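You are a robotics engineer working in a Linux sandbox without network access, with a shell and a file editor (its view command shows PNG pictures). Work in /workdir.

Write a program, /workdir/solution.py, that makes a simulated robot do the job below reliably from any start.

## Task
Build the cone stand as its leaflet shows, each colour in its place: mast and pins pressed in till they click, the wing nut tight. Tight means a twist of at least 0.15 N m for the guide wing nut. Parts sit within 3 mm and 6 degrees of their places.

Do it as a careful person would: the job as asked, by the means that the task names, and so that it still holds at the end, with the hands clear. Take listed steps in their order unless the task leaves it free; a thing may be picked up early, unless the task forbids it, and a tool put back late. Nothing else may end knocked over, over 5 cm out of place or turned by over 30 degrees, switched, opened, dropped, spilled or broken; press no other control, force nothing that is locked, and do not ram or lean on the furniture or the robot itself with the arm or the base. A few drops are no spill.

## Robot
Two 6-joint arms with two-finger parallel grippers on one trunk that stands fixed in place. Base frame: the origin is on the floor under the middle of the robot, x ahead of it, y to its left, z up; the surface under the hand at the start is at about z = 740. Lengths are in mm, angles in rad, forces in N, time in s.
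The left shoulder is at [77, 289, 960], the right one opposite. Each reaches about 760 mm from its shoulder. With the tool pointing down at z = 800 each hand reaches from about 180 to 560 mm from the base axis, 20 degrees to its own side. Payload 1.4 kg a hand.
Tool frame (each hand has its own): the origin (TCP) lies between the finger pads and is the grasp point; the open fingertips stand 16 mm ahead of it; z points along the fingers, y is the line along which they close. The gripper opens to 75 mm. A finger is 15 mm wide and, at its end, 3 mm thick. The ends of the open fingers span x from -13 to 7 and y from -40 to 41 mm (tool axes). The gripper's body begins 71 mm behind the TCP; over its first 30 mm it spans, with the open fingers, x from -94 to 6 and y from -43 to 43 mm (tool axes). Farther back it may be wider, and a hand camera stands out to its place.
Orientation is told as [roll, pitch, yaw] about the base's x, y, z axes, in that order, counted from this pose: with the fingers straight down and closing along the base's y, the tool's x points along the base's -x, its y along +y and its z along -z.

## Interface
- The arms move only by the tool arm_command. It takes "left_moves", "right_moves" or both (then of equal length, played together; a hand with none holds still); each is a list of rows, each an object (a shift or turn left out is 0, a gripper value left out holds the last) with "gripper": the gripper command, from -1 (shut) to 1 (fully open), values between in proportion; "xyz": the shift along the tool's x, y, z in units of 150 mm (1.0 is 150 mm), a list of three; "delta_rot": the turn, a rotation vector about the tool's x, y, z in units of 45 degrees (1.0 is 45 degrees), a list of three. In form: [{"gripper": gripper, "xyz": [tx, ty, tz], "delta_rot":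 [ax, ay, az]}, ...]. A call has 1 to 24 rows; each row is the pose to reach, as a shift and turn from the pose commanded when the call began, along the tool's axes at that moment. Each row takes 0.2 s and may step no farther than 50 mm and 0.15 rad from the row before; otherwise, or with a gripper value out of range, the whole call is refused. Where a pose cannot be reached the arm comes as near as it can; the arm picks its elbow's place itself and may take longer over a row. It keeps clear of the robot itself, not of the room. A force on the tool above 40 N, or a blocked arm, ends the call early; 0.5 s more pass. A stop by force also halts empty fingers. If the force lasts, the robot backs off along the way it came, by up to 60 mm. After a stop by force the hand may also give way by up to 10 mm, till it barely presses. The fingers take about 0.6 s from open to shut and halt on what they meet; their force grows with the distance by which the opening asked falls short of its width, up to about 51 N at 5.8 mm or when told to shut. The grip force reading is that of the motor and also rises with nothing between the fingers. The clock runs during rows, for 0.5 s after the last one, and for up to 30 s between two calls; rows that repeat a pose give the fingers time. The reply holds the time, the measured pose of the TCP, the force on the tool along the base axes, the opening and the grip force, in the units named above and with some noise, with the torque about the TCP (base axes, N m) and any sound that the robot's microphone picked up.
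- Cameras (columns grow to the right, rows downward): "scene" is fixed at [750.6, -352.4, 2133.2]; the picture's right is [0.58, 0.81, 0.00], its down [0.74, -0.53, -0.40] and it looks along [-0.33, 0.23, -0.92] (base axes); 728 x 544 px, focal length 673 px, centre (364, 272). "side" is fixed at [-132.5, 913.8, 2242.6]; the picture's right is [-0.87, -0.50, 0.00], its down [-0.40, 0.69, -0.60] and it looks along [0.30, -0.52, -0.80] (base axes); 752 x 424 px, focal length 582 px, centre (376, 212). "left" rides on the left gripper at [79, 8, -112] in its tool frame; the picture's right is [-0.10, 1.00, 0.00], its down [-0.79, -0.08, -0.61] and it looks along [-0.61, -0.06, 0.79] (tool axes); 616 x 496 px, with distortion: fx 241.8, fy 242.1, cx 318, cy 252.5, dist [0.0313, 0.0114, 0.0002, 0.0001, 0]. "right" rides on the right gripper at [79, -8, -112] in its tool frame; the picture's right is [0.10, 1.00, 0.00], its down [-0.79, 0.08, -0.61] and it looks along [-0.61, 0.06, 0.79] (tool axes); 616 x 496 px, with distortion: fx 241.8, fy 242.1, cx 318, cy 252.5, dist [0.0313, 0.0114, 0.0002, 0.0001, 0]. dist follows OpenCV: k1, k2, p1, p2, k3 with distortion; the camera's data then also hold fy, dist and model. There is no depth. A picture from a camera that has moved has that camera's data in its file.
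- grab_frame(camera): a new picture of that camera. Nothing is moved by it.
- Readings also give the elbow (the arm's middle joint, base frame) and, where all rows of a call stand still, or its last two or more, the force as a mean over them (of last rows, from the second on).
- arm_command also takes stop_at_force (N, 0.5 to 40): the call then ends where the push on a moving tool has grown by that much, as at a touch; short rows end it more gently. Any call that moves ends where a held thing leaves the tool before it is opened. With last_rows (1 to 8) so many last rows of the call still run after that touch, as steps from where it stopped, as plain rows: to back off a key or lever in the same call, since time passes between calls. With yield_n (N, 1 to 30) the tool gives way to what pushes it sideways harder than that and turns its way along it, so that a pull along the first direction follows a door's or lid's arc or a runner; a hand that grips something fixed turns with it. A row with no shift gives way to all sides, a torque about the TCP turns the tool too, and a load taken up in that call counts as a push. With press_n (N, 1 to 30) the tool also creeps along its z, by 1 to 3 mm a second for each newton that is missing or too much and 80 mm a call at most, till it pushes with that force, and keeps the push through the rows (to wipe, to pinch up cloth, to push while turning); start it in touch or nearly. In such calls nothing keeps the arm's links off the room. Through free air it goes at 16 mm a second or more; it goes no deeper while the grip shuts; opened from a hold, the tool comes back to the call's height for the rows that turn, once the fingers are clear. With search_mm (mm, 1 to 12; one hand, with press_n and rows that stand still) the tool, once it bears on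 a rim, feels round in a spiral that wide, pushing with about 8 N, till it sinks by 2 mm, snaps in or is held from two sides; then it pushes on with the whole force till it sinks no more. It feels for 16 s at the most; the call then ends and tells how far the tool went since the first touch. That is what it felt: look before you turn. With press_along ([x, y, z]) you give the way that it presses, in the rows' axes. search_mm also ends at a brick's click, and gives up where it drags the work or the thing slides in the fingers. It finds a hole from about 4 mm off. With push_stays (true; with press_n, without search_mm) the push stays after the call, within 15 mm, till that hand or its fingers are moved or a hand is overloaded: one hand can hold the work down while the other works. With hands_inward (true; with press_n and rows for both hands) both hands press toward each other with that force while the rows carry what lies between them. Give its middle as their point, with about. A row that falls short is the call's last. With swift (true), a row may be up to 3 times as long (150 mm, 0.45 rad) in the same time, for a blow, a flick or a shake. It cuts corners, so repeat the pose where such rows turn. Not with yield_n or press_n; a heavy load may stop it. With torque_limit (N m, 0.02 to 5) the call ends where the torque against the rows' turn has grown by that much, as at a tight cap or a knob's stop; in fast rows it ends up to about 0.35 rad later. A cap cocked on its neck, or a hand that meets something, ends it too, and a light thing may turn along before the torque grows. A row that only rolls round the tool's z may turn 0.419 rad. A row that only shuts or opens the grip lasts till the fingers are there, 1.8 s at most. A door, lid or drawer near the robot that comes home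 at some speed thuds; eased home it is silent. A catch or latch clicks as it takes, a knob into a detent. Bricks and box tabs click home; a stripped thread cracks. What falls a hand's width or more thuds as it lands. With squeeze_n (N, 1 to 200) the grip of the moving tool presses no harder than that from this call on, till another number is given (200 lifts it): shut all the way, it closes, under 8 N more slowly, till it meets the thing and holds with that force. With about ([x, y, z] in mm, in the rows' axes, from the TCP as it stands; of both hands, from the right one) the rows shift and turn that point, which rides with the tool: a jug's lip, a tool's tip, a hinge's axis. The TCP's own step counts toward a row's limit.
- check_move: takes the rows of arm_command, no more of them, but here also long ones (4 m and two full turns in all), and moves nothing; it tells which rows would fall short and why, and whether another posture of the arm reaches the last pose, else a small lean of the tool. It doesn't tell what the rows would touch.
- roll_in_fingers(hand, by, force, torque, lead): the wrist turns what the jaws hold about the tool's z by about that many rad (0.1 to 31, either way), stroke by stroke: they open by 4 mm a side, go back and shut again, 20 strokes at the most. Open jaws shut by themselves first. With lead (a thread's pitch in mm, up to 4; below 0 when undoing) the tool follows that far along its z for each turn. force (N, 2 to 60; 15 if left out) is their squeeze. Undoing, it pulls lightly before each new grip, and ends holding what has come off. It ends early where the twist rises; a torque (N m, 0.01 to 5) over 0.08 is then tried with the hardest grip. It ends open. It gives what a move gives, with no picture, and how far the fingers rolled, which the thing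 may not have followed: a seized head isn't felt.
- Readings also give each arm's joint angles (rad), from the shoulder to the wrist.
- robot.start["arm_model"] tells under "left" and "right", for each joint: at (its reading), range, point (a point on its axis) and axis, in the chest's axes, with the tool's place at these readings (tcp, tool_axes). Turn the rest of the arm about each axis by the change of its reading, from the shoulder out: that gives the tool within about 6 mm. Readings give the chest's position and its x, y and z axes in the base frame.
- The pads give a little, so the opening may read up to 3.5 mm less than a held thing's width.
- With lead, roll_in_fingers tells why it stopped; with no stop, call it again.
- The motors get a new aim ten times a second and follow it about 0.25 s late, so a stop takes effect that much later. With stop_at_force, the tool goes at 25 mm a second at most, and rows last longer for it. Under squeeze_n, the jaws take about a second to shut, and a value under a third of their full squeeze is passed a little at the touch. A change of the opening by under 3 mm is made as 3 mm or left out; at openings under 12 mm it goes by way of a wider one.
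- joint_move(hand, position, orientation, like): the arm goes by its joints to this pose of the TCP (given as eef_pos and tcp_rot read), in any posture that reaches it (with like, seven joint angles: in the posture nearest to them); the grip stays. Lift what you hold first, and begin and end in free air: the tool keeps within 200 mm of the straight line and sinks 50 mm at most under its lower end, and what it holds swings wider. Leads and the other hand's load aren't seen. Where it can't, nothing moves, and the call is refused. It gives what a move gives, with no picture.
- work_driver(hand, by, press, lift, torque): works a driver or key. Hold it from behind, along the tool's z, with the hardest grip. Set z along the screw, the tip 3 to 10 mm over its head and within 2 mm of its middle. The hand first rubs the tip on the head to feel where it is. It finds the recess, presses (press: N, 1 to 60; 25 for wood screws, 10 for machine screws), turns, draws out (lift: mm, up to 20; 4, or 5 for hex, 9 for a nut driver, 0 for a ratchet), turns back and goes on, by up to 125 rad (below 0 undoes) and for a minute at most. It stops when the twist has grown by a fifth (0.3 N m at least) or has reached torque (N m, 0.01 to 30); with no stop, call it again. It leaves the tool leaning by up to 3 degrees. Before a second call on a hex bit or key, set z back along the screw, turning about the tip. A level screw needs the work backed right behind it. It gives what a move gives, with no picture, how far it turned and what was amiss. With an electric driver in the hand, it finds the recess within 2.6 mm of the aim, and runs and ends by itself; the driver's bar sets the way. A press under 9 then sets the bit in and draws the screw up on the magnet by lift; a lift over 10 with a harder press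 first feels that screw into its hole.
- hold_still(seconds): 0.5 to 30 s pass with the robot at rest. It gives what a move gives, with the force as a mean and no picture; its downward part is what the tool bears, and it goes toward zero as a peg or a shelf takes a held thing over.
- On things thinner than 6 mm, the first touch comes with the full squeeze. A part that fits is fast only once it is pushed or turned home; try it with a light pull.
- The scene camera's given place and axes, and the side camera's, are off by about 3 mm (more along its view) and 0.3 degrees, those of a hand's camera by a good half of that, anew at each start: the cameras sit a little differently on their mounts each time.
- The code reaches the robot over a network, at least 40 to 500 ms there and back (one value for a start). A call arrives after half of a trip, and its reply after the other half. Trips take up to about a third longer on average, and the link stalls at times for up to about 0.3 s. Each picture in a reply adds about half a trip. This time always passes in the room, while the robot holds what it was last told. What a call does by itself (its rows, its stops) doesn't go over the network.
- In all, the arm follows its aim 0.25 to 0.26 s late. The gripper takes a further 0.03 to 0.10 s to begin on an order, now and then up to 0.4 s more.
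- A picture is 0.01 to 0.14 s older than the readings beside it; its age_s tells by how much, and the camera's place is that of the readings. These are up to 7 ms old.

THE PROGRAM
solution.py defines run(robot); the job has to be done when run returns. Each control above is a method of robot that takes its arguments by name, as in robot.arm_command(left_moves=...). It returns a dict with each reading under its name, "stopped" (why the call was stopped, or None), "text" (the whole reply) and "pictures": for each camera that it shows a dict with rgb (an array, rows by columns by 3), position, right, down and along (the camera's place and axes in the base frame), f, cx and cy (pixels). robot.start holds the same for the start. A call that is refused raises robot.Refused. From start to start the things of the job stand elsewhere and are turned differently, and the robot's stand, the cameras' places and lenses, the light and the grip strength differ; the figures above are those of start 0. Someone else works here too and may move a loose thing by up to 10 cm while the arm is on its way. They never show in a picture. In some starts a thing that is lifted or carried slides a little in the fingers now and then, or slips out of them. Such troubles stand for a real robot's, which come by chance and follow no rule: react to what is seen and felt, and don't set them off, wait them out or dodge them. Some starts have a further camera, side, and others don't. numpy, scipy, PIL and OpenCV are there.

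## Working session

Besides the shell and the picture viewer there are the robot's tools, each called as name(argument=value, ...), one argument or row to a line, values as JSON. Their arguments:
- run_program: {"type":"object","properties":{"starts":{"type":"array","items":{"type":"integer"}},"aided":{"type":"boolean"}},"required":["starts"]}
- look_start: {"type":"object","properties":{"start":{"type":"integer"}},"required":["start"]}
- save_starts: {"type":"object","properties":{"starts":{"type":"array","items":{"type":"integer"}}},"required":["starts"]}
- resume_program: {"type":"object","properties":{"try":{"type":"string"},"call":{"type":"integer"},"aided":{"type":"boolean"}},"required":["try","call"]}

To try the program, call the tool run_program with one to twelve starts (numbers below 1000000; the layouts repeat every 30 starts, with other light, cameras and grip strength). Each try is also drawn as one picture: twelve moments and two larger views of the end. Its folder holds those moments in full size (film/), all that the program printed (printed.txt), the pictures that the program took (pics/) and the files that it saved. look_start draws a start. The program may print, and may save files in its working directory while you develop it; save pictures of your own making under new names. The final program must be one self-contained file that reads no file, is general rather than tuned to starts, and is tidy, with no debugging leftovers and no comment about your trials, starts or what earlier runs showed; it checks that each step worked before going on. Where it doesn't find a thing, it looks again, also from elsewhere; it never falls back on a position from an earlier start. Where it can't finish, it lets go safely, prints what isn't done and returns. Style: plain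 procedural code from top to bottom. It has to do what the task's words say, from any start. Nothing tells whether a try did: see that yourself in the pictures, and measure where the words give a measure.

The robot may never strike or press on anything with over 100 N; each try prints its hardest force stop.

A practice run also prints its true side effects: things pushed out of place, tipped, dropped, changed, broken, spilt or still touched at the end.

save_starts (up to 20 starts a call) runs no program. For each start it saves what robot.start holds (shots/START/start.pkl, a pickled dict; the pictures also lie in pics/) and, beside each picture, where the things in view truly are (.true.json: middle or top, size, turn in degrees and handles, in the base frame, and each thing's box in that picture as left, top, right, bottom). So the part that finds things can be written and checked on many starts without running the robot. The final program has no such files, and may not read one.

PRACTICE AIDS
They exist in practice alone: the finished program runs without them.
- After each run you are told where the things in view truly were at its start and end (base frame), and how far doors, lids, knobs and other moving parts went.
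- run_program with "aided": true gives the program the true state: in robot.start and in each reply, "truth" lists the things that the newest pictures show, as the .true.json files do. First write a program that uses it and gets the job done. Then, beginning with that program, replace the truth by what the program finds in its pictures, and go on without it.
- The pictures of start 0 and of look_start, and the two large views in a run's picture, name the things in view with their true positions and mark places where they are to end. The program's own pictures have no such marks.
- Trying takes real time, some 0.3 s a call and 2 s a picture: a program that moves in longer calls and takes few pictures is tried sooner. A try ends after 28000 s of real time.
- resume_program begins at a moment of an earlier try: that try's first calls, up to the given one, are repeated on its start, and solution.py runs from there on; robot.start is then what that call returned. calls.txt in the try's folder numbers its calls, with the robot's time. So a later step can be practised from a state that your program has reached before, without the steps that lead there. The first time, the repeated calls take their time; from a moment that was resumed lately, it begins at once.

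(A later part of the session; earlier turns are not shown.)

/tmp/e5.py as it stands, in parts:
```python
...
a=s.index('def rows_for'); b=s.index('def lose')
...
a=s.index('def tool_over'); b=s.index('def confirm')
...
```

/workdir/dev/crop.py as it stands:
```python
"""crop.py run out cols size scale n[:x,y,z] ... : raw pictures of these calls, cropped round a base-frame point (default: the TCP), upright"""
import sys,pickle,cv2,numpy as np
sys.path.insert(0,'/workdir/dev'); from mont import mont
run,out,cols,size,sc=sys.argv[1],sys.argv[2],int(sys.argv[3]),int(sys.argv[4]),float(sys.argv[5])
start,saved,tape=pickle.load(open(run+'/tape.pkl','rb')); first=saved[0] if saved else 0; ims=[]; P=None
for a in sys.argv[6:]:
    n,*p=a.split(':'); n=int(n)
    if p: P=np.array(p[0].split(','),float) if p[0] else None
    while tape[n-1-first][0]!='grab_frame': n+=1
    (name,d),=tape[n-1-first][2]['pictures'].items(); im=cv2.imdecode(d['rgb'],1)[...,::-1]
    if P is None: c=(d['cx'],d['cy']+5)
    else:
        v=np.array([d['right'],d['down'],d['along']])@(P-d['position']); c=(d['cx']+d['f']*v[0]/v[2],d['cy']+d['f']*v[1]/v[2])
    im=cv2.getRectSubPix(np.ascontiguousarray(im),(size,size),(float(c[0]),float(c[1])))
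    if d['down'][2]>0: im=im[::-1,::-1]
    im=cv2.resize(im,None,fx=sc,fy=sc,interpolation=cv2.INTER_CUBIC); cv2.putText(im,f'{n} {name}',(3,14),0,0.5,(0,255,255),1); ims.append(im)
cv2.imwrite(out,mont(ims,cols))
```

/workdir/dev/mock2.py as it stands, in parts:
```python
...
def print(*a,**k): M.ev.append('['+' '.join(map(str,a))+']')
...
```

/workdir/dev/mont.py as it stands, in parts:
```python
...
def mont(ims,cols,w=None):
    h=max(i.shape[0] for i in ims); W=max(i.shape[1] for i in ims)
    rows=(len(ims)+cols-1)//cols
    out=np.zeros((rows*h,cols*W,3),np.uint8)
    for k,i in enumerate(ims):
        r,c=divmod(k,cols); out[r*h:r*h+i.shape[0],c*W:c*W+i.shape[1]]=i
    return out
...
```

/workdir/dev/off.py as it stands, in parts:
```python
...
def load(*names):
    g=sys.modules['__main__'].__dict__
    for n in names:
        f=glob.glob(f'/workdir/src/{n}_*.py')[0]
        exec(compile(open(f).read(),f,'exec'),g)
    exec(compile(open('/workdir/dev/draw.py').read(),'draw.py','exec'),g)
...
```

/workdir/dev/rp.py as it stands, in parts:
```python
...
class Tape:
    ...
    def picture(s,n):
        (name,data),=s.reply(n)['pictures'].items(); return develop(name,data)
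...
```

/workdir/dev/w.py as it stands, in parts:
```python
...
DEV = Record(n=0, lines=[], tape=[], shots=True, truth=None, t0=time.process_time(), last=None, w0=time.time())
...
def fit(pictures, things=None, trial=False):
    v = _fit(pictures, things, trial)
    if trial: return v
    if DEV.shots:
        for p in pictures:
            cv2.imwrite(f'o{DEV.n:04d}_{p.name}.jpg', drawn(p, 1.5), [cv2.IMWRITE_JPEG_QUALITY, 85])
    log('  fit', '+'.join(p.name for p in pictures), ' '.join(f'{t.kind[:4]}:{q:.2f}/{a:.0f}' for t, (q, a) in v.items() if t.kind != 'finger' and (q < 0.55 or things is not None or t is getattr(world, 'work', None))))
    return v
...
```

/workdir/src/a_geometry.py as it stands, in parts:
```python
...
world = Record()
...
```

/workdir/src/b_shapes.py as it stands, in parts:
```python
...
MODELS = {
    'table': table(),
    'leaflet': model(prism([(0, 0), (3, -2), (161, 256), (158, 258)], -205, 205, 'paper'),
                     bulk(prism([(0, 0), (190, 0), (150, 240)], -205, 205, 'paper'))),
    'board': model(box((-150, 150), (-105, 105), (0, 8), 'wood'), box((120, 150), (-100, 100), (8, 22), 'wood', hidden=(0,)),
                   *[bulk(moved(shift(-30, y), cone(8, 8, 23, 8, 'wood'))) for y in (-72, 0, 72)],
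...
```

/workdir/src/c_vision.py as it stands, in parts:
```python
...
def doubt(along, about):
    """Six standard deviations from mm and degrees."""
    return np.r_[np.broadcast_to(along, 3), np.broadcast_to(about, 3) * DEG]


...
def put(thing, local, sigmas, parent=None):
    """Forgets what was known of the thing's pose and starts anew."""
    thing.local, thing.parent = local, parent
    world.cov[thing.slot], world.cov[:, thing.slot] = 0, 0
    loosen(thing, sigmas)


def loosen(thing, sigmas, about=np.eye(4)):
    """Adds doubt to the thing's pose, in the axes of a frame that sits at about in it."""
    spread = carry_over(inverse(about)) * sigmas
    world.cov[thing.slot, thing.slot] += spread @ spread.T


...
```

run_program(
  starts=[6,7,9,25,22,3,2,0],
)

```text
start 6: the program ran to its end; ended at 399 s after 220 calls; force stops 0; side effects: none; picture: runs/033_start6/film.png
truly, at the start (base frame, mm): stand base middle [573.0, 83.0, 762.0], turned -91.0 degrees; cone dish middle [381.0, 305.0, 748.0], turned 8.0 degrees; felt pad middle [465.0, -113.0, 760.0], turned 180.0 degrees; cone holder middle [735.0, -201.0, 765.0], turned 34.0 degrees; topstitch cone middle [521.0, 431.0, 798.0], turned 30.0 degrees; cone dish middle [493.0, 294.0, 748.0], turned -179.0 degrees; felt pad middle [465.0, -185.0, 760.0], turned 180.0 degrees; cone holder middle [479.0, -348.0, 765.0], turned -43.0 degrees; topstitch cone middle [638.0, 453.0, 798.0], turned -137.0 degrees; cone dish middle [617.0, 328.0, 748.0], turned 0.0 degrees; felt pad middle [465.0, -257.0, 760.0], turned 180.0 degrees; cone holder middle [552.0, -310.0, 769.0], turned 21.0 degrees; topstitch cone middle [395.0, 434.0, 798.0], turned 163.0 degrees; mast collar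 middle [406.0, -83.0, 755.0], turned -173.0 degrees; thread guide middle [418.0, 116.0, 758.0], turned -87.0 degrees; brass washer middle [385.0, -185.0, 758.0], turned 180.0 degrees
truly, at the end (base frame, mm): stand base middle [573.0, 83.0, 762.0], turned -91.0 degrees; cone dish middle [376.0, 346.0, 748.0], turned 9.0 degrees; felt pad middle [465.0, -113.0, 760.0], turned 180.0 degrees; cone holder middle [735.0, -201.0, 765.0], turned 34.0 degrees; topstitch cone middle [521.0, 431.0, 798.0], turned 30.0 degrees; cone dish middle [493.0, 294.0, 748.0], turned -179.0 degrees; felt pad middle [465.0, -185.0, 760.0], turned 180.0 degrees; cone holder middle [479.0, -348.0, 765.0], turned -43.0 degrees; topstitch cone middle [638.0, 453.0, 798.0], turned -137.0 degrees; cone dish middle [617.0, 328.0, 748.0], turned 0.0 degrees; felt pad middle [465.0, -257.0, 760.0], turned 180.0 degrees; cone holder middle [552.0, -310.0, 769.0], turned 21.0 degrees; topstitch cone middle [395.0, 434.0, 798.0], turned 163.0 degrees; mast collar middle [406.0, -83.0, 755.0], turned -173.0 degrees; thread guide middle [582.0, 83.0, 970.0], turned -91.0 degrees; brass washer middle [618.0, 83.0, 981.0], turned -111.0 degrees
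; world.variety=0; r=s[0](make_seat(s[1],s[2],shift(*s[3:]))) if s[1] in ('pad','nut') else _do(*s); world.done.append(r); checkpoint('done '+s[1]); return r
                                         ~~~~^^^^^^^^^^^^^^^^^^^^^^^^^^^^^^^^^^^^
  File "solution.py", line 2317, in screw_on
    twist_tight(nut, seat)
    ~~~~~~~~~~~^^^^^^^^^^^
  File "solution.py", line 2290, in twist_tight
    close_on(hold)
    ~~~~~~~~^^^^^^
  File "solution.py", line 1917, in close_on
    lose(thing, 'was missed by the fingers')
    ~~~~^^^^^^^^^^^^^^^^^^^^^^^^^^^^^^^^^^^^
  File "solution.py", line 1279, in lose
    raise Trouble(f'the {thing.kind} {why}')
<run_path>.Trouble: the nut was missed by the fingers

start 7: the program did not end by itself; ended at 96 s after 28 calls; force stops 0; side effects: none; picture: runs/033_start7/film.png
truly, at the start (base frame, mm): stand base middle [487.0, -45.0, 762.0], turned -90.0 degrees; cone dish middle [282.0, 133.0, 748.0], turned 123.0 degrees; felt pad middle [371.0, -244.0, 760.0], turned -179.0 degrees; cone holder middle [226.0, -347.0, 765.0], turned -165.0 degrees; topstitch cone middle [342.0, 296.0, 798.0], turned -138.0 degrees; cone dish middle [408.0, 172.0, 748.0], turned 172.0 degrees; felt pad middle [372.0, -316.0, 760.0], turned -179.0 degrees; cone holder middle [326.0, -464.0, 765.0], turned -103.0 degrees; topstitch cone middle [458.0, 304.0, 798.0], turned -31.0 degrees; cone dish middle [539.0, 197.0, 748.0], turned -175.0 degrees; felt pad middle [372.0, -388.0, 760.0], turned -179.0 degrees; cone holder middle [464.0, -467.0, 765.0], turned -144.0 degrees; topstitch cone middle [251.0, 320.0, 798.0], turned 88.0 degrees; mast collar middle [253.0, -249.0, 755.0], turned -44.0 degrees; thread guide middle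 [335.0, -81.0, 758.0], turned -95.0 degrees; brass washer middle [292.0, -317.0, 758.0], turned -179.0 degrees
truly, at the end (base frame, mm): stand base middle [487.0, -45.0, 762.0], turned -90.0 degrees; cone dish middle [282.0, 133.0, 748.0], turned 123.0 degrees; felt pad middle [371.0, -244.0, 760.0], turned -179.0 degrees; cone holder middle [226.0, -347.0, 765.0], turned -165.0 degrees; topstitch cone middle [342.0, 296.0, 798.0], turned -138.0 degrees; cone dish middle [408.0, 172.0, 748.0], turned 172.0 degrees; felt pad middle [372.0, -316.0, 760.0], turned -179.0 degrees; cone holder middle [326.0, -464.0, 765.0], turned -103.0 degrees; topstitch cone middle [458.0, 304.0, 798.0], turned -31.0 degrees; cone dish middle [539.0, 197.0, 748.0], turned -175.0 degrees; felt pad middle [372.0, -388.0, 760.0], turned -179.0 degrees; cone holder middle [464.0, -467.0, 765.0], turned -144.0 degrees; topstitch cone middle [251.0, 320.0, 798.0], turned 88.0 degrees; mast collar middle [253.0, -249.0, 755.0], turned -44.0 degrees; thread guide middle [335.0, -81.0, 758.0], turned -95.0 degrees; brass washer middle [292.0, -317.0, 758.0], turned -179.0 degrees

start 9: the program ran to its end; ended at 161 s after 65 calls; force stops 0; side effects: none; picture: runs/033_start9/film.png
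truly, at the start (base frame, mm): stand base middle [489.0, 21.0, 762.0], turned -89.0 degrees; cone dish middle [281.0, 222.0, 748.0], turned -71.0 degrees; felt pad middle [365.0, -213.0, 760.0], turned -180.0 degrees; cone holder middle [433.0, -266.0, 773.0], turned 4.0 degrees; topstitch cone middle [427.0, 369.0, 798.0], turned 20.0 degrees; cone dish middle [402.0, 245.0, 748.0], turned -176.0 degrees; felt pad middle [365.0, -285.0, 760.0], turned -180.0 degrees; cone holder middle [639.0, -295.0, 765.0], turned -51.0 degrees; topstitch cone middle [622.0, 358.0, 798.0], turned -36.0 degrees; cone dish middle [517.0, 250.0, 748.0], turned 169.0 degrees; felt pad middle [365.0, -357.0, 760.0], turned -180.0 degrees; cone holder middle [505.0, -421.0, 765.0], turned -14.0 degrees; topstitch cone middle [274.0, 337.0, 798.0], turned -129.0 degrees; mast collar middle [310.0, -173.0, 752.0], turned 179.0 degrees; thread guide middle [344.0, -1.0, 754.0], turned 96.0 degrees; brass washer middle [285.0, -285.0, 758.0], turned -180.0 degrees
truly, at the end (base frame, mm): stand base middle [489.0, 21.0, 762.0], turned -89.0 degrees; cone dish middle [281.0, 222.0, 748.0], turned -71.0 degrees; felt pad middle [365.0, -213.0, 760.0], turned -180.0 degrees; cone holder middle [433.0, -266.0, 773.0], turned 4.0 degrees; topstitch cone middle [427.0, 369.0, 798.0], turned 20.0 degrees; cone dish middle [402.0, 245.0, 748.0], turned -176.0 degrees; felt pad middle [365.0, -285.0, 760.0], turned -180.0 degrees; cone holder middle [639.0, -295.0, 765.0], turned -51.0 degrees; topstitch cone middle [622.0, 358.0, 798.0], turned -36.0 degrees; cone dish middle [517.0, 250.0, 748.0], turned 169.0 degrees; felt pad middle [365.0, -357.0, 760.0], turned -180.0 degrees; cone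 holder middle [505.0, -421.0, 765.0], turned -14.0 degrees; topstitch cone middle [274.0, 337.0, 798.0], turned -129.0 degrees; mast collar middle [310.0, -173.0, 752.0], turned 179.0 degrees; thread guide middle [344.0, -1.0, 754.0], turned 96.0 degrees; brass washer middle [285.0, -285.0, 758.0], turned -180.0 degrees
guide: no way to take the guide to its place
guide: no way to take the guide to its place
guide: no way to take the guide to its place
guide: no way to take the guide to its place
guide: no way to take the guide to its place
guide: no way to take the guide to its place
guide: no way to take the guide to its place
  File "solution.py", line 2465, in body
    do(slip_on,'guide',mast,0,0,MAST_LENGTH); do(slip_on,'washer',mast,0,0,MAST_LENGTH+12); do(screw_on,'nut',mast,0,0,MAST_LENGTH+14)
    ~~^^^^^^^^^^^^^^^^^^^^^^^^^^^^^^^^^^^^^^
  File "solution.py", line 2448, in do
    log('STEP',s[1]); world.variety=0; r=s[0](make_seat(s[1],s[2],shift(*s[3:]))) if s[1] in ('pad','nut') else _do(*s); world.done.append(r); checkpoint('done '+s[1]); return r
                                                                                                                ~~~^^^^
  File "solution.py", line 2334, in do
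    raise Trouble(f'the {kind} is not in its place')
<run_path>.Trouble: the guide is not in its place

start 25: the program ran to its end; ended at 205 s after 78 calls; force stops 0; side effects: none; picture: runs/033_start25/film.png
truly, at the start (base frame, mm): stand base middle [431.0, 20.0, 762.0], turned -88.0 degrees; cone dish middle [217.0, 187.0, 748.0], turned -86.0 degrees; felt pad middle [315.0, -213.0, 760.0], turned 180.0 degrees; cone holder middle [404.0, -276.0, 773.0], turned 130.0 degrees; topstitch cone middle [233.0, 291.0, 798.0], turned 80.0 degrees; cone dish middle [358.0, 236.0, 748.0], turned -164.0 degrees; felt pad middle [315.0, -285.0, 760.0], turned 180.0 degrees; cone holder middle [396.0, -424.0, 765.0], turned 107.0 degrees; topstitch cone middle [580.0, 316.0, 798.0], turned 88.0 degrees; cone dish middle [471.0, 230.0, 748.0], turned 180.0 degrees; felt pad middle [315.0, -357.0, 760.0], turned 180.0 degrees; cone holder middle [619.0, -326.0, 765.0], turned 152.0 degrees; topstitch cone middle [409.0, 354.0, 798.0], turned 83.0 degrees; mast collar middle [217.0, -412.0, 747.0], turned -108.0 degrees; thread guide middle [283.0, 19.0, 756.0], turned 92.0 degrees; brass washer middle [235.0, -285.0, 758.0], turned 180.0 degrees
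truly, at the end (base frame, mm): stand base middle [431.0, 20.0, 762.0], turned -88.0 degrees; cone dish middle [217.0, 187.0, 748.0], turned -86.0 degrees; felt pad middle [315.0, -213.0, 760.0], turned 180.0 degrees; cone holder middle [404.0, -276.0, 773.0], turned 130.0 degrees; topstitch cone middle [233.0, 291.0, 798.0], turned 80.0 degrees; cone dish middle [358.0, 236.0, 748.0], turned -164.0 degrees; felt pad middle [315.0, -285.0, 760.0], turned 180.0 degrees; cone holder middle [396.0, -424.0, 765.0], turned 107.0 degrees; topstitch cone middle [580.0, 316.0, 798.0], turned 88.0 degrees; cone dish middle [471.0, 230.0, 748.0], turned 180.0 degrees; felt pad middle [315.0, -357.0, 760.0], turned 180.0 degrees; cone holder middle [619.0, -326.0, 765.0], turned 152.0 degrees; topstitch cone middle [409.0, 354.0, 798.0], turned 83.0 degrees; mast collar middle [217.0, -412.0, 747.0], turned -108.0 degrees; thread guide middle [283.0, 19.0, 755.0], turned 92.0 degrees; brass washer middle [235.0, -285.0, 758.0], turned 180.0 degrees
guide: no way to take the guide to its place
guide: no way to take the guide to its place
guide: no way to take the guide to its place
guide: no way to take the guide to its place
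guide: no way to take the guide to its place
guide: no way to take the guide to its place
guide: no way to take the guide to its place
  File "solution.py", line 2465, in body
    do(slip_on,'guide',mast,0,0,MAST_LENGTH); do(slip_on,'washer',mast,0,0,MAST_LENGTH+12); do(screw_on,'nut',mast,0,0,MAST_LENGTH+14)
    ~~^^^^^^^^^^^^^^^^^^^^^^^^^^^^^^^^^^^^^^
  File "solution.py", line 2448, in do
    log('STEP',s[1]); world.variety=0; r=s[0](make_seat(s[1],s[2],shift(*s[3:]))) if s[1] in ('pad','nut') else _do(*s); world.done.append(r); checkpoint('done '+s[1]); return r
                                                                                                                ~~~^^^^
  File "solution.py", line 2334, in do
    raise Trouble(f'the {kind} is not in its place')
<run_path>.Trouble: the guide is not in its place

start 22: the program ran to its end; ended at 955 s after 420 calls; force stops 0; side effects: none; picture: runs/033_start22/film.png
truly, at the start (base frame, mm): stand base middle [588.0, -38.0, 762.0], turned -93.0 degrees; cone dish middle [375.0, 137.0, 748.0], turned 130.0 degrees; felt pad middle [465.0, -263.0, 760.0], turned 180.0 degrees; cone holder middle [552.0, -263.0, 773.0], turned 180.0 degrees; topstitch cone middle [486.0, 296.0, 798.0], turned -64.0 degrees; cone dish middle [498.0, 179.0, 748.0], turned -179.0 degrees; felt pad middle [465.0, -335.0, 760.0], turned 180.0 degrees; cone holder middle [323.0, -351.0, 769.0], turned 165.0 degrees; topstitch cone middle [716.0, 320.0, 798.0], turned -58.0 degrees; cone dish middle [608.0, 192.0, 748.0], turned -90.0 degrees; felt pad middle [465.0, -407.0, 760.0], turned 180.0 degrees; cone holder middle [734.0, -416.0, 765.0], turned 149.0 degrees; topstitch cone middle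 [381.0, 280.0, 798.0], turned 115.0 degrees; mast collar middle [567.0, -489.0, 747.0], turned -131.0 degrees; thread guide middle [432.0, -76.0, 758.0], turned -94.0 degrees; brass washer middle [385.0, -335.0, 758.0], turned 180.0 degrees
truly, at the end (base frame, mm): stand base middle [588.0, -38.0, 762.0], turned -93.0 degrees; cone dish middle [375.0, 137.0, 748.0], turned 130.0 degrees; felt pad middle [465.0, -263.0, 760.0], turned 180.0 degrees; cone holder middle [552.0, -263.0, 773.0], turned 180.0 degrees; topstitch cone middle [486.0, 296.0, 798.0], turned -64.0 degrees; cone dish middle [498.0, 179.0, 748.0], turned -179.0 degrees; felt pad middle [465.0, -335.0, 760.0], turned 180.0 degrees; cone holder middle [323.0, -351.0, 769.0], turned 164.0 degrees; topstitch cone middle [716.0, 320.0, 798.0], turned -58.0 degrees; cone dish middle [608.0, 192.0, 748.0], turned -90.0 degrees; felt pad middle [465.0, -407.0, 760.0], turned 180.0 degrees; cone holder middle [734.0, -416.0, 765.0], turned 149.0 degrees; topstitch cone middle [381.0, 280.0, 798.0], turned 115.0 degrees; mast collar middle [567.0, -489.0, 747.0], turned -131.0 degrees; thread guide middle [597.0, -39.0, 970.0], turned -93.0 degrees; brass washer middle [717.0, -24.0, 741.0], turned -148.0 degrees
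washer: the washer does not go into its place
washer: the washer has not come to rest in its place
washer: no washer is to be seen
 * thing.model.radius + 15, 2.2 * radius))
  File "solution.py", line 1533, in look_from_near
    picture = look_at(world.arms[hand], point, distance, unlike, steep)
  File "solution.py", line 1413, in look_at
    picture, = photograph(arm.hand)
               ~~~~~~~~~~^^^^^^^^^^
  File "solution.py", line 724, in photograph
    return [develop(name, world.robot.grab_frame(camera=name)['pictures'][name]) for name in names]
                          ~~~~~~~~~~~~~~~~~~~~~~^^^^^^^^^^^^^
  File "solution.py", line 2400, in call
    if DEV.n > getattr(DEV, 'cap', 1150): raise RuntimeError('call cap')
                                          ^^^^^^^^^^^^^^^^^^^^^^^^^^^^^^
RuntimeError: call cap

start 3: the program ran to its end; ended at 476 s after 237 calls; force stops 0; side effects: cs felt2 is still touched; picture: runs/033_start3/film.png
truly, at the start (base frame, mm): stand base middle [429.0, -93.0, 762.0], turned -93.0 degrees; cone dish middle [218.0, 126.0, 748.0], turned -180.0 degrees; felt pad middle [315.0, -313.0, 760.0], turned 180.0 degrees; cone holder middle [179.0, -462.0, 770.0], turned 10.0 degrees; topstitch cone middle [405.0, 239.0, 798.0], turned -74.0 degrees; cone dish middle [328.0, 125.0, 748.0], turned -168.0 degrees; felt pad middle [315.0, -385.0, 760.0], turned 180.0 degrees; cone holder middle [290.0, -237.0, 765.0], turned -116.0 degrees; topstitch cone middle [586.0, 243.0, 798.0], turned 143.0 degrees; cone dish middle [449.0, 134.0, 748.0], turned -172.0 degrees; felt pad middle [315.0, -457.0, 760.0], turned 180.0 degrees; cone holder middle [391.0, -481.0, 773.0], turned -79.0 degrees; topstitch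 cone middle [281.0, 239.0, 798.0], turned 165.0 degrees; mast collar middle [629.0, -419.0, 747.0], turned -117.0 degrees; thread guide middle [279.0, -81.0, 758.0], turned -91.0 degrees; brass washer middle [235.0, -385.0, 758.0], turned 180.0 degrees
truly, at the end (base frame, mm): stand base middle [429.0, -93.0, 762.0], turned -93.0 degrees; cone dish middle [218.0, 126.0, 748.0], turned -180.0 degrees; felt pad middle [315.0, -313.0, 760.0], turned 180.0 degrees; cone holder middle [179.0, -462.0, 770.0], turned 10.0 degrees; topstitch cone middle [405.0, 239.0, 798.0], turned -74.0 degrees; cone dish middle [405.0, 3.0, 776.0], turned 176.0 degrees; felt pad middle [315.0, -385.0, 760.0], turned 180.0 degrees; cone holder middle [290.0, -237.0, 765.0], turned -116.0 degrees; topstitch cone middle [586.0, 243.0, 798.0], turned 143.0 degrees; cone dish middle [449.0, 134.0, 748.0], turned -172.0 degrees; felt pad middle [397.0, -5.0, 869.0], turned -90.0 degrees; cone holder middle [391.0, -481.0, 773.0], turned -79.0 degrees; topstitch cone middle [281.0, 239.0, 798.0], turned 165.0 degrees; mast collar middle [629.0, -419.0, 747.0], turned -117.0 degrees; thread guide middle [279.0, -81.0, 758.0], turned -91.0 degrees; brass washer middle [235.0, -385.0, 758.0], turned 180.0 degrees

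start 2: the program ran to its end; ended at 340 s after 177 calls; force stops 0; side effects: none; picture: runs/033_start2/film.png
truly, at the start (base frame, mm): stand base middle [528.0, -34.0, 762.0], turned -87.0 degrees; cone dish middle [320.0, 174.0, 748.0], turned -103.0 degrees; felt pad middle [415.0, -263.0, 760.0], turned 180.0 degrees; cone holder middle [271.0, -319.0, 765.0], turned -61.0 degrees; topstitch cone middle [457.0, 334.0, 798.0], turned -179.0 degrees; cone dish middle [442.0, 200.0, 748.0], turned -178.0 degrees; felt pad middle [415.0, -335.0, 760.0], turned 180.0 degrees; cone holder middle [692.0, -429.0, 765.0], turned -110.0 degrees; topstitch cone middle [682.0, 193.0, 798.0], turned 68.0 degrees; cone dish middle [549.0, 246.0, 748.0], turned 90.0 degrees; felt pad middle [415.0, -407.0, 760.0], turned 180.0 degrees; cone holder middle [487.0, -251.0, 773.0], turned 163.0 degrees; topstitch cone middle [332.0, 312.0, 798.0], turned -168.0 degrees; mast collar middle [306.0, -181.0, 747.0], turned 66.0 degrees; thread guide middle [370.0, -33.0, 758.0], turned -94.0 degrees; brass washer middle [335.0, -335.0, 758.0], turned 180.0 degrees
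truly, at the end (base frame, mm): stand base middle [528.0, -34.0, 762.0], turned -87.0 degrees; cone dish middle [498.0, -35.0, 776.0], turned -131.0 degrees; felt pad middle [415.0, -263.0, 760.0], turned 174.0 degrees; cone holder middle [271.0, -319.0, 765.0], turned -61.0 degrees; topstitch cone middle [457.0, 334.0, 798.0], turned -179.0 degrees; cone dish middle [493.0, 59.0, 776.0], turned 174.0 degrees; felt pad middle [415.0, -335.0, 760.0], turned 180.0 degrees; cone holder middle [692.0, -429.0, 765.0], turned -110.0 degrees; topstitch cone middle [682.0, 193.0, 798.0], turned 68.0 degrees; cone dish middle [549.0, 246.0, 748.0], turned 90.0 degrees; felt pad middle [415.0, -407.0, 760.0], turned 180.0 degrees; cone holder middle [487.0, -251.0, 773.0], turned 163.0 degrees; topstitch cone middle [332.0, 312.0, 798.0], turned -168.0 degrees; mast collar middle [306.0, -181.0, 747.0], turned 66.0 degrees; thread guide middle [370.0, -33.0, 758.0], turned -94.0 degrees; brass washer middle [335.0, -335.0, 758.0], turned 180.0 degrees

start 0: the program ran to its end; ended at 619 s after 282 calls; force stops 0; side effects: none; picture: runs/033_start0/film.png
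truly, at the start (base frame, mm): stand base middle [431.0, -78.0, 762.0], turned -87.0 degrees; cone dish middle [235.0, 117.0, 748.0], turned 106.0 degrees; felt pad middle [313.0, -329.0, 760.0], turned 175.0 degrees; cone holder middle [568.0, -363.0, 765.0], turned -36.0 degrees; topstitch cone middle [370.0, 242.0, 798.0], turned -61.0 degrees; cone dish middle [352.0, 139.0, 748.0], turned -178.0 degrees; felt pad middle [307.0, -401.0, 760.0], turned 175.0 degrees; cone holder middle [205.0, -298.0, 773.0], turned -157.0 degrees; topstitch cone middle [570.0, 265.0, 798.0], turned -121.0 degrees; cone dish middle [471.0, 130.0, 748.0], turned 180.0 degrees; felt pad middle [300.0, -472.0, 760.0], turned 175.0 degrees; cone holder middle [201.0, -472.0, 773.0], turned 108.0 degrees; topstitch cone middle [231.0, 228.0, 798.0], turned 128.0 degrees; mast collar middle [264.0, -235.0, 747.0], turned -93.0 degrees; thread guide middle [289.0, -95.0, 758.0], turned -90.0 degrees; brass washer middle [227.0, -393.0, 758.0], turned 175.0 degrees
truly, at the end (base frame, mm): stand base middle [431.0, -78.0, 762.0], turned -87.0 degrees; cone dish middle [400.0, -79.0, 776.0], turned 62.0 degrees; felt pad middle [396.0, -84.0, 784.0], turned -130.0 degrees; cone holder middle [568.0, -363.0, 765.0], turned -36.0 degrees; topstitch cone middle [370.0, 242.0, 798.0], turned -61.0 degrees; cone dish middle [352.0, 139.0, 748.0], turned -178.0 degrees; felt pad middle [306.0, -401.0, 760.0], turned 175.0 degrees; cone holder middle [205.0, -299.0, 773.0], turned -157.0 degrees; topstitch cone middle [570.0, 265.0, 798.0], turned -121.0 degrees; cone dish middle [396.0, 16.0, 776.0], turned 159.0 degrees; felt pad middle [394.0, 12.0, 784.0], turned -101.0 degrees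; cone holder middle [201.0, -472.0, 773.0], turned 108.0 degrees; topstitch cone middle [231.0, 228.0, 798.0], turned 128.0 degrees; mast collar middle [264.0, -235.0, 747.0], turned -93.0 degrees; thread guide middle [289.0, -95.0, 758.0], turned -90.0 degrees; brass washer middle [227.0, -393.0, 758.0], turned 175.0 degrees
```

```bash
cd /workdir; cat /tmp/tune_spool.txt; awk '/STEP nut/{f=1} f' runs/033_start6/log.txt | grep -E "PLAN|rel|sink|PULL|STIR|stir|NUT|TWIST|CHECKP|moved|heard|stopped|reach|home" | cut -c1-150 | head -70
```

```text
4
[ 10.   31.3 107.   21.6  14.7  12.3] 0.572161811651755
[ 14.   32.3 111.   21.6  15.7  12.3] 0.6805708635449804
[ 14.   32.8 111.   21.6  15.7  12.3] 0.6810741771937499
[ 14.    32.8  111.    21.35  15.7   12.3 ] 0.6833194578184367
[ 14.    32.8  111.    21.35  15.7   12.3 ] 0.6833194578184367
[164]   home nut 0.61 gain 0.22 [ 1.26 -0.3   1.51 -1.49 -1.99 -4.33]
[164] PLAN nut right 17 1.9 [ 357.9 -322.   756. ] [-179.8  -11.7 -155.2]
[166] moved [ 0.1 -0.9 -0.2] [-0.1  0.6 -0.5] [0.24 0.72 0.31 1.21 0.76 1.26]
[168] moved [ 0.1 -1.1 -0.4] [-0.5  0.8 -0.9] [0.2  0.69 0.27 1.05 0.64 1.17]
[177] rel [ 2.85 -1.79 26.8 ] [0.27 0.99 0.37 0.98 0.58 0.98]
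[180] rel [-0.03  1.03 16.61] [0.37 0.95 0.37 0.93 0.52 0.98]
[183] CHECKPOINT above nut cpu 69 wall 740
[187] CHECKPOINT aimed cpu 69 wall 757
[189]    sink [-1.11  1.13  5.78]
[191]    sink [-1.51  1.33  4.9 ]
[194] PULL 40 [-0.72  0.06  5.84] [-1.08  0.14  6.05]
[197] CHECKPOINT started cpu 69 wall 792
[197] STIR left [0.45 0.17] [345.  50.   0.]
[206] CHECKPOINT stir cpu 70 wall 818
[207]    stir 0 r 11.0 lag 63 z 18.1
[209] CHECKPOINT stirred cpu 70 wall 831
[211]   home nut 0.33 gain 0.18 [-0.04  0.05 -1.71 -0.09 -0.02 15.37]
[211] NUT [-0.2 -0.3 -3. ] [  0.2   0.1 -46.3]
[211] TWIST left 71 3.0
[213] moved [-0.1  0.1  0.5] [0.8 0.2 0.7] [0.57 0.22 0.29 0.5  0.55 1.22]
[215] moved [-0.2  0.5  0.3] [1.3 0.3 1. ] [0.53 0.19 0.24 0.48 0.54 1.11]
[220] CHECKPOINT end cpu 72 wall 854
```

```bash
cd /workdir && for s in 3 2 0; do echo == $s; awk '/STEP pad/{f=1} /STEP pin/{f=0} f' runs/033_start$s/log.txt | grep -E "PLAN|squeeze|in hand|swing|CONFIRM|TROUBLE| off \[.*\] \[" | sed -E 's/t [0-9.]+ \[.*\] w/w/' | cut -c1-110 | head -16; done
```

```text
== 3
[90] PLAN pad right 11 1.4 [ 308.3 -459.8  766. ] [-179.7   24.8  134.8]
[97] off [ 0.9 -0.   0.5] [-0.1  0.2 -0.2]
[98]     r 1 {'squeeze_n': 8} w 49.1 7.3
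[100]   swing 0 0.50 gain 0.00
[100] in hand [-1.9 -0.2  9.4] [ 1.2 -2.2  1.1] [0.98 0.23 0.72 0.72 1.04 1.38]
[103]   swing 0 0.63 gain 0.00
[103] in hand [-4.2  0.1 14. ] [-0.2 -3.8  1.2] [1.1  0.23 0.86 0.73 1.12 1.72]
[105]   swing 0 0.69 gain 0.00
[105] in hand [-4.6  0.1 14.5] [-0.2 -4.1  1.2] [0.92 0.2  0.74 0.6  0.86 1.7 ]
[109]   swing 0 0.24 gain 0.00
[109] in hand [-4.6  0.1 14.5] [-0.2 -4.1  1.2] [0.95 0.23 0.78 0.61 0.91 1.71]
[237] TROUBLE the pad does not go into its place
== 2
[90] PLAN pad left 16 1.5 [ 416.3 -265.   764.7] [-179.7   50.1  105.2]
[96] off [-0.4 -1.1  0.2] [0.1 0.2 0.1]
[97]     l 1 {'squeeze_n': 20} w 41.4 14.0
[99] TROUBLE the pad was missed by the fingers
[166] PLAN pad right 17 1.6 [ 416.5 -267.2  764.8] [178.9  54.1 166.2]
[174] off [-0.2  0.4  0.1] [-0.2  0.1  0.1]
[175]     r 1 {'squeeze_n': 20} w 42.5 13.1
[177] TROUBLE the pad was missed by the fingers
== 0
[117] PLAN pad right 10 1.2 [ 302.8 -472.1  768.8] [-179.9   19.9  144.5]
[124] off [-0.3 -1.  -0.6] [-0.   0.   0.3]
[125]     r 1 {'squeeze_n': 8} w 46.8 13.3
[127]   swing 6 0.58 gain 0.00
[127] in hand [-2.  -0.1  5.9] [ 0.9 -1.4 -0.3] [0.98 0.24 0.82 0.73 1.09 1.44]
[130]   swing 0 0.72 gain 0.00
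[130] in hand [-2.4 -0.   6.6] [ 0.9 -1.7 -0.4] [0.8  0.21 0.7  0.61 0.82 1.43]
[132]   swing 0 0.75 gain 0.00
[132] in hand [-2.6  0.1  6.9] [ 0.9 -1.9 -0.5] [0.73 0.19 0.65 0.54 0.72 1.44]
[135]   swing 0 0.44 gain 0.00
[135] in hand [-2.7  0.1  7.2] [ 0.9 -1.8 -0.5] [0.68 0.18 0.61 0.49 0.67 1.44]
[145] CONFIRM pad 0.47/98 0.86 [-0.9 -0.8  3.2] [ 2.  -1.6 -0. ] [0.4  0.43 0.75 1.12 1.1  1.5 ]
[150] CONFIRM pad 0.45/126 0.48 [-1.7 -1.6 11. ] [ 1.4 -0.8 -1.3] [0.24 0.36 0.84 1.01 1.01 1.72]
[152] CONFIRM pad 0.42/118 -0.23 [-1.  -0.3  8. ] [ 4.3 -0.6  0.3] [0.4  0.62 0.38 0.92 0.71 1.75]
[152] TROUBLE the pad has not come to rest in its place
[238] PLAN pad right 10 1.2 [ 316.2 -330.   769. ] [-179.7   19.9  174.6]
```

```bash
cd /workdir && grep -E "^\[(9[0-9]|10[0-9])\]" runs/033_start3/log.txt | grep -E " r [0-9]| l [0-9]" | cut -c1-150; python3 - <<'EOF'
import pickle,cv2,numpy as np,sys
sys.path.insert(0,'dev'); from mont import mont
ims=[]
for run,ns in (('033_start3',(92,94,100,103,109)),('033_start0',(127,130,135,145,150))):
    start,saved,tape=pickle.load(open(f'runs/{run}/tape.pkl','rb'))
    for n in ns:
        while tape[n-1][0]!='grab_frame': n+=1
        (name,d),=tape[n-1][2]['pictures'].items(); im=cv2.imdecode(d['rgb'],1)[...,::-1]
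        im=cv2.getRectSubPix(np.ascontiguousarray(im),(200,200),(float(d['cx']),float(d['cy']-(0 if n not in (103,130,150) else 70))))
        im=cv2.resize(im[::-1,::-1],None,fx=1.6,fy=1.6,interpolation=cv2.INTER_CUBIC); cv2.putText(im,f'{n} {name}',(3,14),0,0.5,(0,255,255),1); ims.append(im)
cv2.imwrite('/tmp/a.png',mont(ims,5))
EOF
```

```text
[91]     r 20  t 230.7 [300.0, -444.0, 802.2] F [2.5, 0.3, -1.5] M [0.02, 0.07, 0.1] w 66.7 0.1
[93]     r 4  t 233.8 [304.5, -452.1, 777.8] F [-2.6, 2.1, 0.6] M [0.02, 0.04, -0.07] w 66.7 0.0
[95]     r 3  t 236.7 [311.2, -459.2, 768.9] F [-1.5, 1.8, 1.3] M [0.06, 0.0, -0.02] w 66.7 0.1
[96]     r 2  t 238.2 [311.2, -455.7, 764.9] F [-1.8, 1.0, 0.3] M [0.03, 0.04, -0.06] w 66.7 0.1
[97]     r 2  t 239.7 [311.1, -457.5, 765.7] F [-0.3, 0.7, -2.8] M [0.0, 0.05, -0.03] w 66.7 0.1
[98]     r 1 {'squeeze_n': 8} t 241.9 [314.5, -458.8, 768.1] F [-2.4, 1.7, 0.6] M [-0.02, -0.05, 0.04] w 49.1 7.3
[99]     r 5  t 244.6 [314.5, -459.0, 783.3] F [-0.7, 0.4, -1.6] M [0.0, -0.04, -0.03] w 42.5 10.1
[101]     r 13  t 249.7 [413.6, -336.6, 885.5] F [-1.1, -1.1, 0.1] M [0.02, -0.02, 0.02] w 42.5 10.6
[102]     r 12  t 253.4 [400.0, 2.1, 878.5] F [-5.1, -2.8, -1.2] M [0.02, -0.06, -0.04] w 42.5 10.3
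[104]     r 3  t 256.4 [398.3, -1.4, 876.2] F [-2.6, -2.8, -1.4] M [0.07, -0.01, 0.07] w 42.5 11.0
[106]     r 2  t 259.2 [395.9, 1.7, 874.8] F [1.1, 0.5, 1.6] M [-0.09, -0.03, -0.01] w 42.5 10.3
[107]     r 2  t 260.8 [395.6, -0.2, 873.2] F [0.2, -0.3, 2.2] M [0.01, 0.05, -0.01] w 42.5 10.5
[108]     r 9  t 263.7 [392.8, 0.6, 816.2] F [-1.7, -2.1, 1.2] M [-0.03, 0.05, 0.01] w 42.1 8.9
```

View /tmp/a.png

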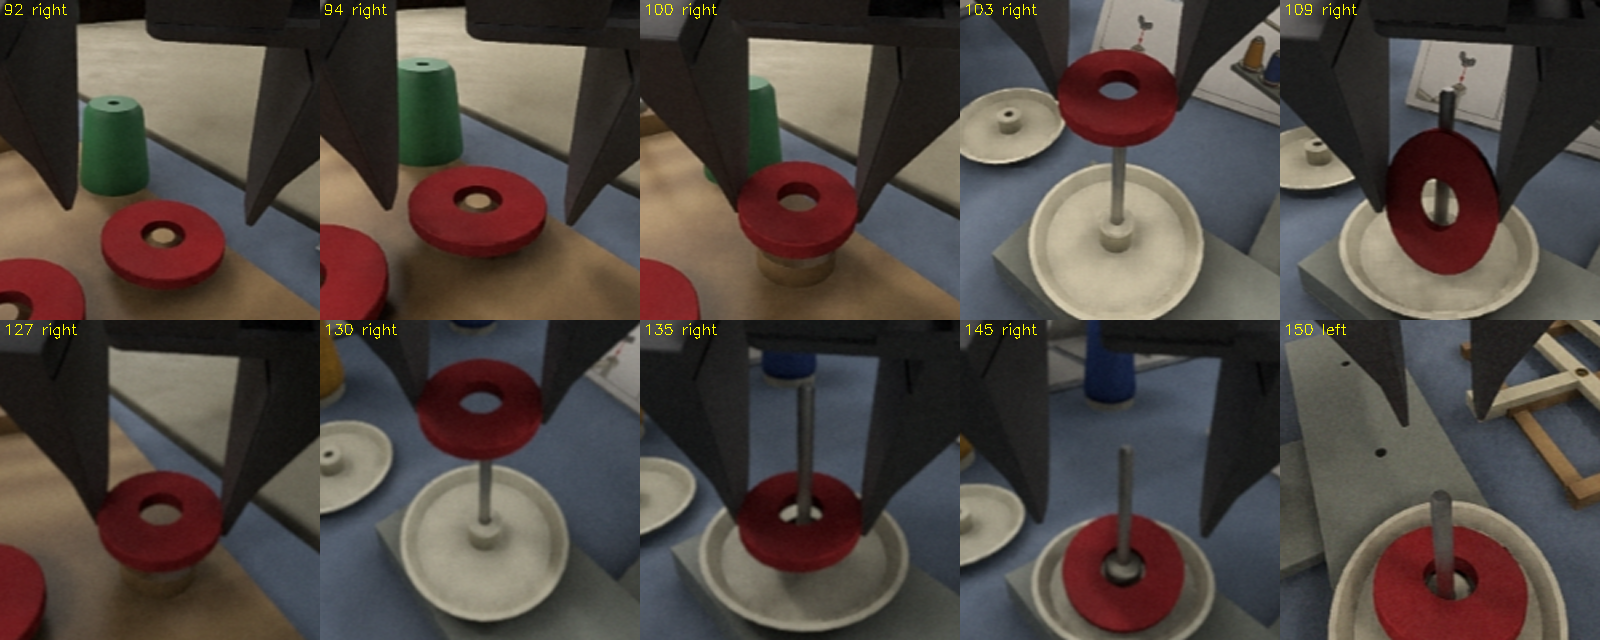

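```bash
cd /workdir && cat > /tmp/p.py <<'EOF'
import sys; sys.path.insert(0,'/workdir/dev'); import rp,glob,copy
DEV.shots=False
def oval(sx,sy):
    m=copy.copy(MODELS['pad']); m.edges=m.edges*np.r_[sx,sy,1,sx,sy,1,np.ones(6)]; m.cones=m.cones[:0]; return m
for path in sorted(glob.glob('/workdir/runs/033_start[30]/ck_*')):
    t=ck(path); arm=[a for a in world.arms.values() if a.load and a.load.kind=='pad']
    if not arm or DEV.n>290: continue
    arm=arm[0]; n=DEV.n
    while t.tape[n-1][0]!='grab_frame': n-=1
    p=t.picture(n); pad=arm.load; res=[]
    if p.name!=arm.hand: continue
    for sx in np.arange(0.94,1.12,0.02):
        for sy in np.arange(0.72,1.0,0.02):
            pad.model=oval(sx,sy); put(pad,arm.nominal,np.zeros(6),arm.tool); loosen(pad,doubt((1.5,0.4,1),(1,2,0)))
            res.append((fit([p],[pad],trial=True)[pad][0],sx,sy))
    print(path[-22:],arm.opening,arm.opening/55.4,np.array(sorted(res)[-3:]).round(2).tolist())
EOF
OMP_NUM_THREADS=1 python3 /tmp/p.py; grep -E "^\[(19[0-9]|2[0-9][0-9])\]" runs/033_start6/log.txt | grep -E " r [0-9]| l [0-9]| off " | sed -E 's/ t [0-9.]+//' | cut -c1-130 | head -36; python3 dev/crop.py runs/033_start6 /tmp/a.png 4 130 3 185:618,83,988 199 211 213
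```

```text
033_start0/ck_0133.bin 45.0 0.8122743682310469 [[0.74, 0.96, 0.84], [0.74, 0.94, 0.82], [0.74, 0.96, 0.82]]
033_start0/ck_0254.bin 43.4 0.7833935018050542 [[0.77, 0.96, 0.82], [0.77, 0.96, 0.84], [0.77, 0.94, 0.82]]
033_start3/ck_0107.bin 42.5 0.7671480144404332 [[0.84, 1.0, 0.8], [0.84, 0.98, 0.78], [0.85, 1.04, 0.82]]
033_start3/ck_0237.bin 42.1 0.759927797833935 [[0.26, 0.98, 0.82], [0.29, 0.96, 0.8], [0.29, 0.98, 0.8]]
[190]     r 3  [613.9, 79.2, 997.6] F [-6.5, -5.5, 1.8] M [0.06, 0.21, 0.13] w 34.0 25.9
[191]     r 5  [613.8, 78.6, 996.8] F [1.3, 0.4, 3.5] M [-0.01, 0.07, -0.01] w 34.0 26.1
[192]     r 8  [612.5, 84.3, 999.5] F [-5.7, -5.8, 1.8] M [0.08, -0.05, 0.1] w 34.0 25.5
[193]     r 6  [613.7, 82.8, 1001.1] F [-2.0, -2.8, -0.9] M [0.05, -0.04, 0.01] w 34.0 25.7
[194]     r 4  [613.1, 83.5, 1001.1] F [-5.1, -6.3, -3.3] M [0.09, -0.05, -0.06] w 34.0 27.6
[195]     r 3  [613.4, 82.6, 1001.5] F [-2.5, -2.8, -2.6] M [0.01, -0.06, -0.09] w 34.0 27.8
[196]     r 1  [613.2, 82.6, 1001.3] F [0.3, -0.4, -0.7] M [0.0, 0.01, -0.01] w 42.9 0.1
[197]     r 7  [573.7, 89.7, 1014.2] F [8.9, 8.9, 1.6] M [-0.1, 0.08, 0.09] w 42.9 0.0
[198]     r 12  [538.8, -266.8, 1136.6] F [4.2, 1.7, 2.5] M [0.04, -0.04, -0.08] w 42.9 0.0
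[199]     r 12  [305.6, -389.8, 1137.4] F [2.0, 0.9, 2.1] M [-0.04, -0.07, -0.07] w 42.9 0.1
[200]     l 18  [619.3, 85.5, 1023.6] F [-7.0, 3.0, -2.2] M [-0.01, 0.09, -0.04] w 0.0 0.1
[202]     l 4  [623.7, 86.6, 1015.3] F [6.1, -2.5, 1.8] M [-0.07, 0.06, 0.01] w 0.0 0.1
[202]       off [ 1.   -0.82 11.62]
[203]     l 4  [625.4, 87.6, 1007.4] F [7.7, -3.5, 1.6] M [0.0, 0.05, 0.0] w 0.0 0.1
[203]       off [ 2.29 -1.3   2.26]
[204]     l 2  [624.1, 88.0, 1007.5] F [-1.2, 0.6, -1.9] M [-0.04, -0.04, -0.08] w 0.0 0.1
[204]       off [ 0.95 -0.94  2.3 ]
[205]     l 2  [624.3, 88.5, 1007.3] F [-2.8, 0.6, -1.1] M [-0.01, -0.1, 0.01] w 0.0 0.6
[205]       off [ 1.15 -0.47  2.08]
[206]     l 2  [624.1, 87.6, 1006.8] F [-10.8, 3.3, -4.1] M [-0.06, -0.09, -0.04] w 0.0 0.2
[207]     l 7  [617.7, 81.1, 1010.5] F [7.8, -1.5, 2.4] M [0.06, -0.03, -0.01] w 0.0 0.2
[207]    stir 0 r 11.0 lag 63 z 18.1
[208]     l 4  [623.6, 87.3, 1007.0] F [-7.5, 2.6, -1.9] M [-0.04, -0.03, 0.03] w 0.0 0.0
[209]     l 6  [621.9, 88.4, 1018.2] F [-6.8, 2.5, -1.2] M [-0.01, -0.08, 0.07] w 0.0 0.0
[210]     l 5  [627.7, 78.8, 1056.4] F [6.8, -2.7, 3.6] M [0.04, 0.11, 0.06] w 0.0 0.1
[212]     l 3  [588.6, 108.8, 1017.5] F [5.8, -2.0, 1.3] M [0.0, -0.05, 0.04] w 28.1 0.1
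[214]     l 4  [599.6, 96.0, 999.5] F [-6.3, 1.4, -2.2] M [0.03, -0.02, 0.03] w 28.1 0.1
[216]     l 3  [607.8, 90.3, 994.1] F [-3.1, 1.4, -0.4] M [0.04, 0.04, 0.05] w 28.1 0.2
[216]       off [-3.73  1.46  0.97]
[217]     l 2  [612.1, 87.6, 992.5] F [-7.0, 1.1, -2.3] M [0.02, 0.02, 0.01] w 28.1 0.2
[217]       off [ 0.32 -1.21 -0.84]
[217] off [ 0.  -0.8  1.3] [ 0.2  0.2 -0. ]
[218]     l 1 {'squeeze_n': 200} [612.2, 87.5, 992.7] F [-2.3, 1.3, 0.0] M [0.05, 0.07, 0.08] w 26.4 56.5
[219]     l 1  [614.8, 86.4, 994.2] F [-0.3, 0.2, -0.7] M [0.02, 0.06, 0.03] w 28.4 0.0
[220]     l 8  [590.2, 108.4, 1023.3] F [4.9, -1.9, 2.0] M [-0.01, -0.04, -0.02] w 28.4 0.1
```

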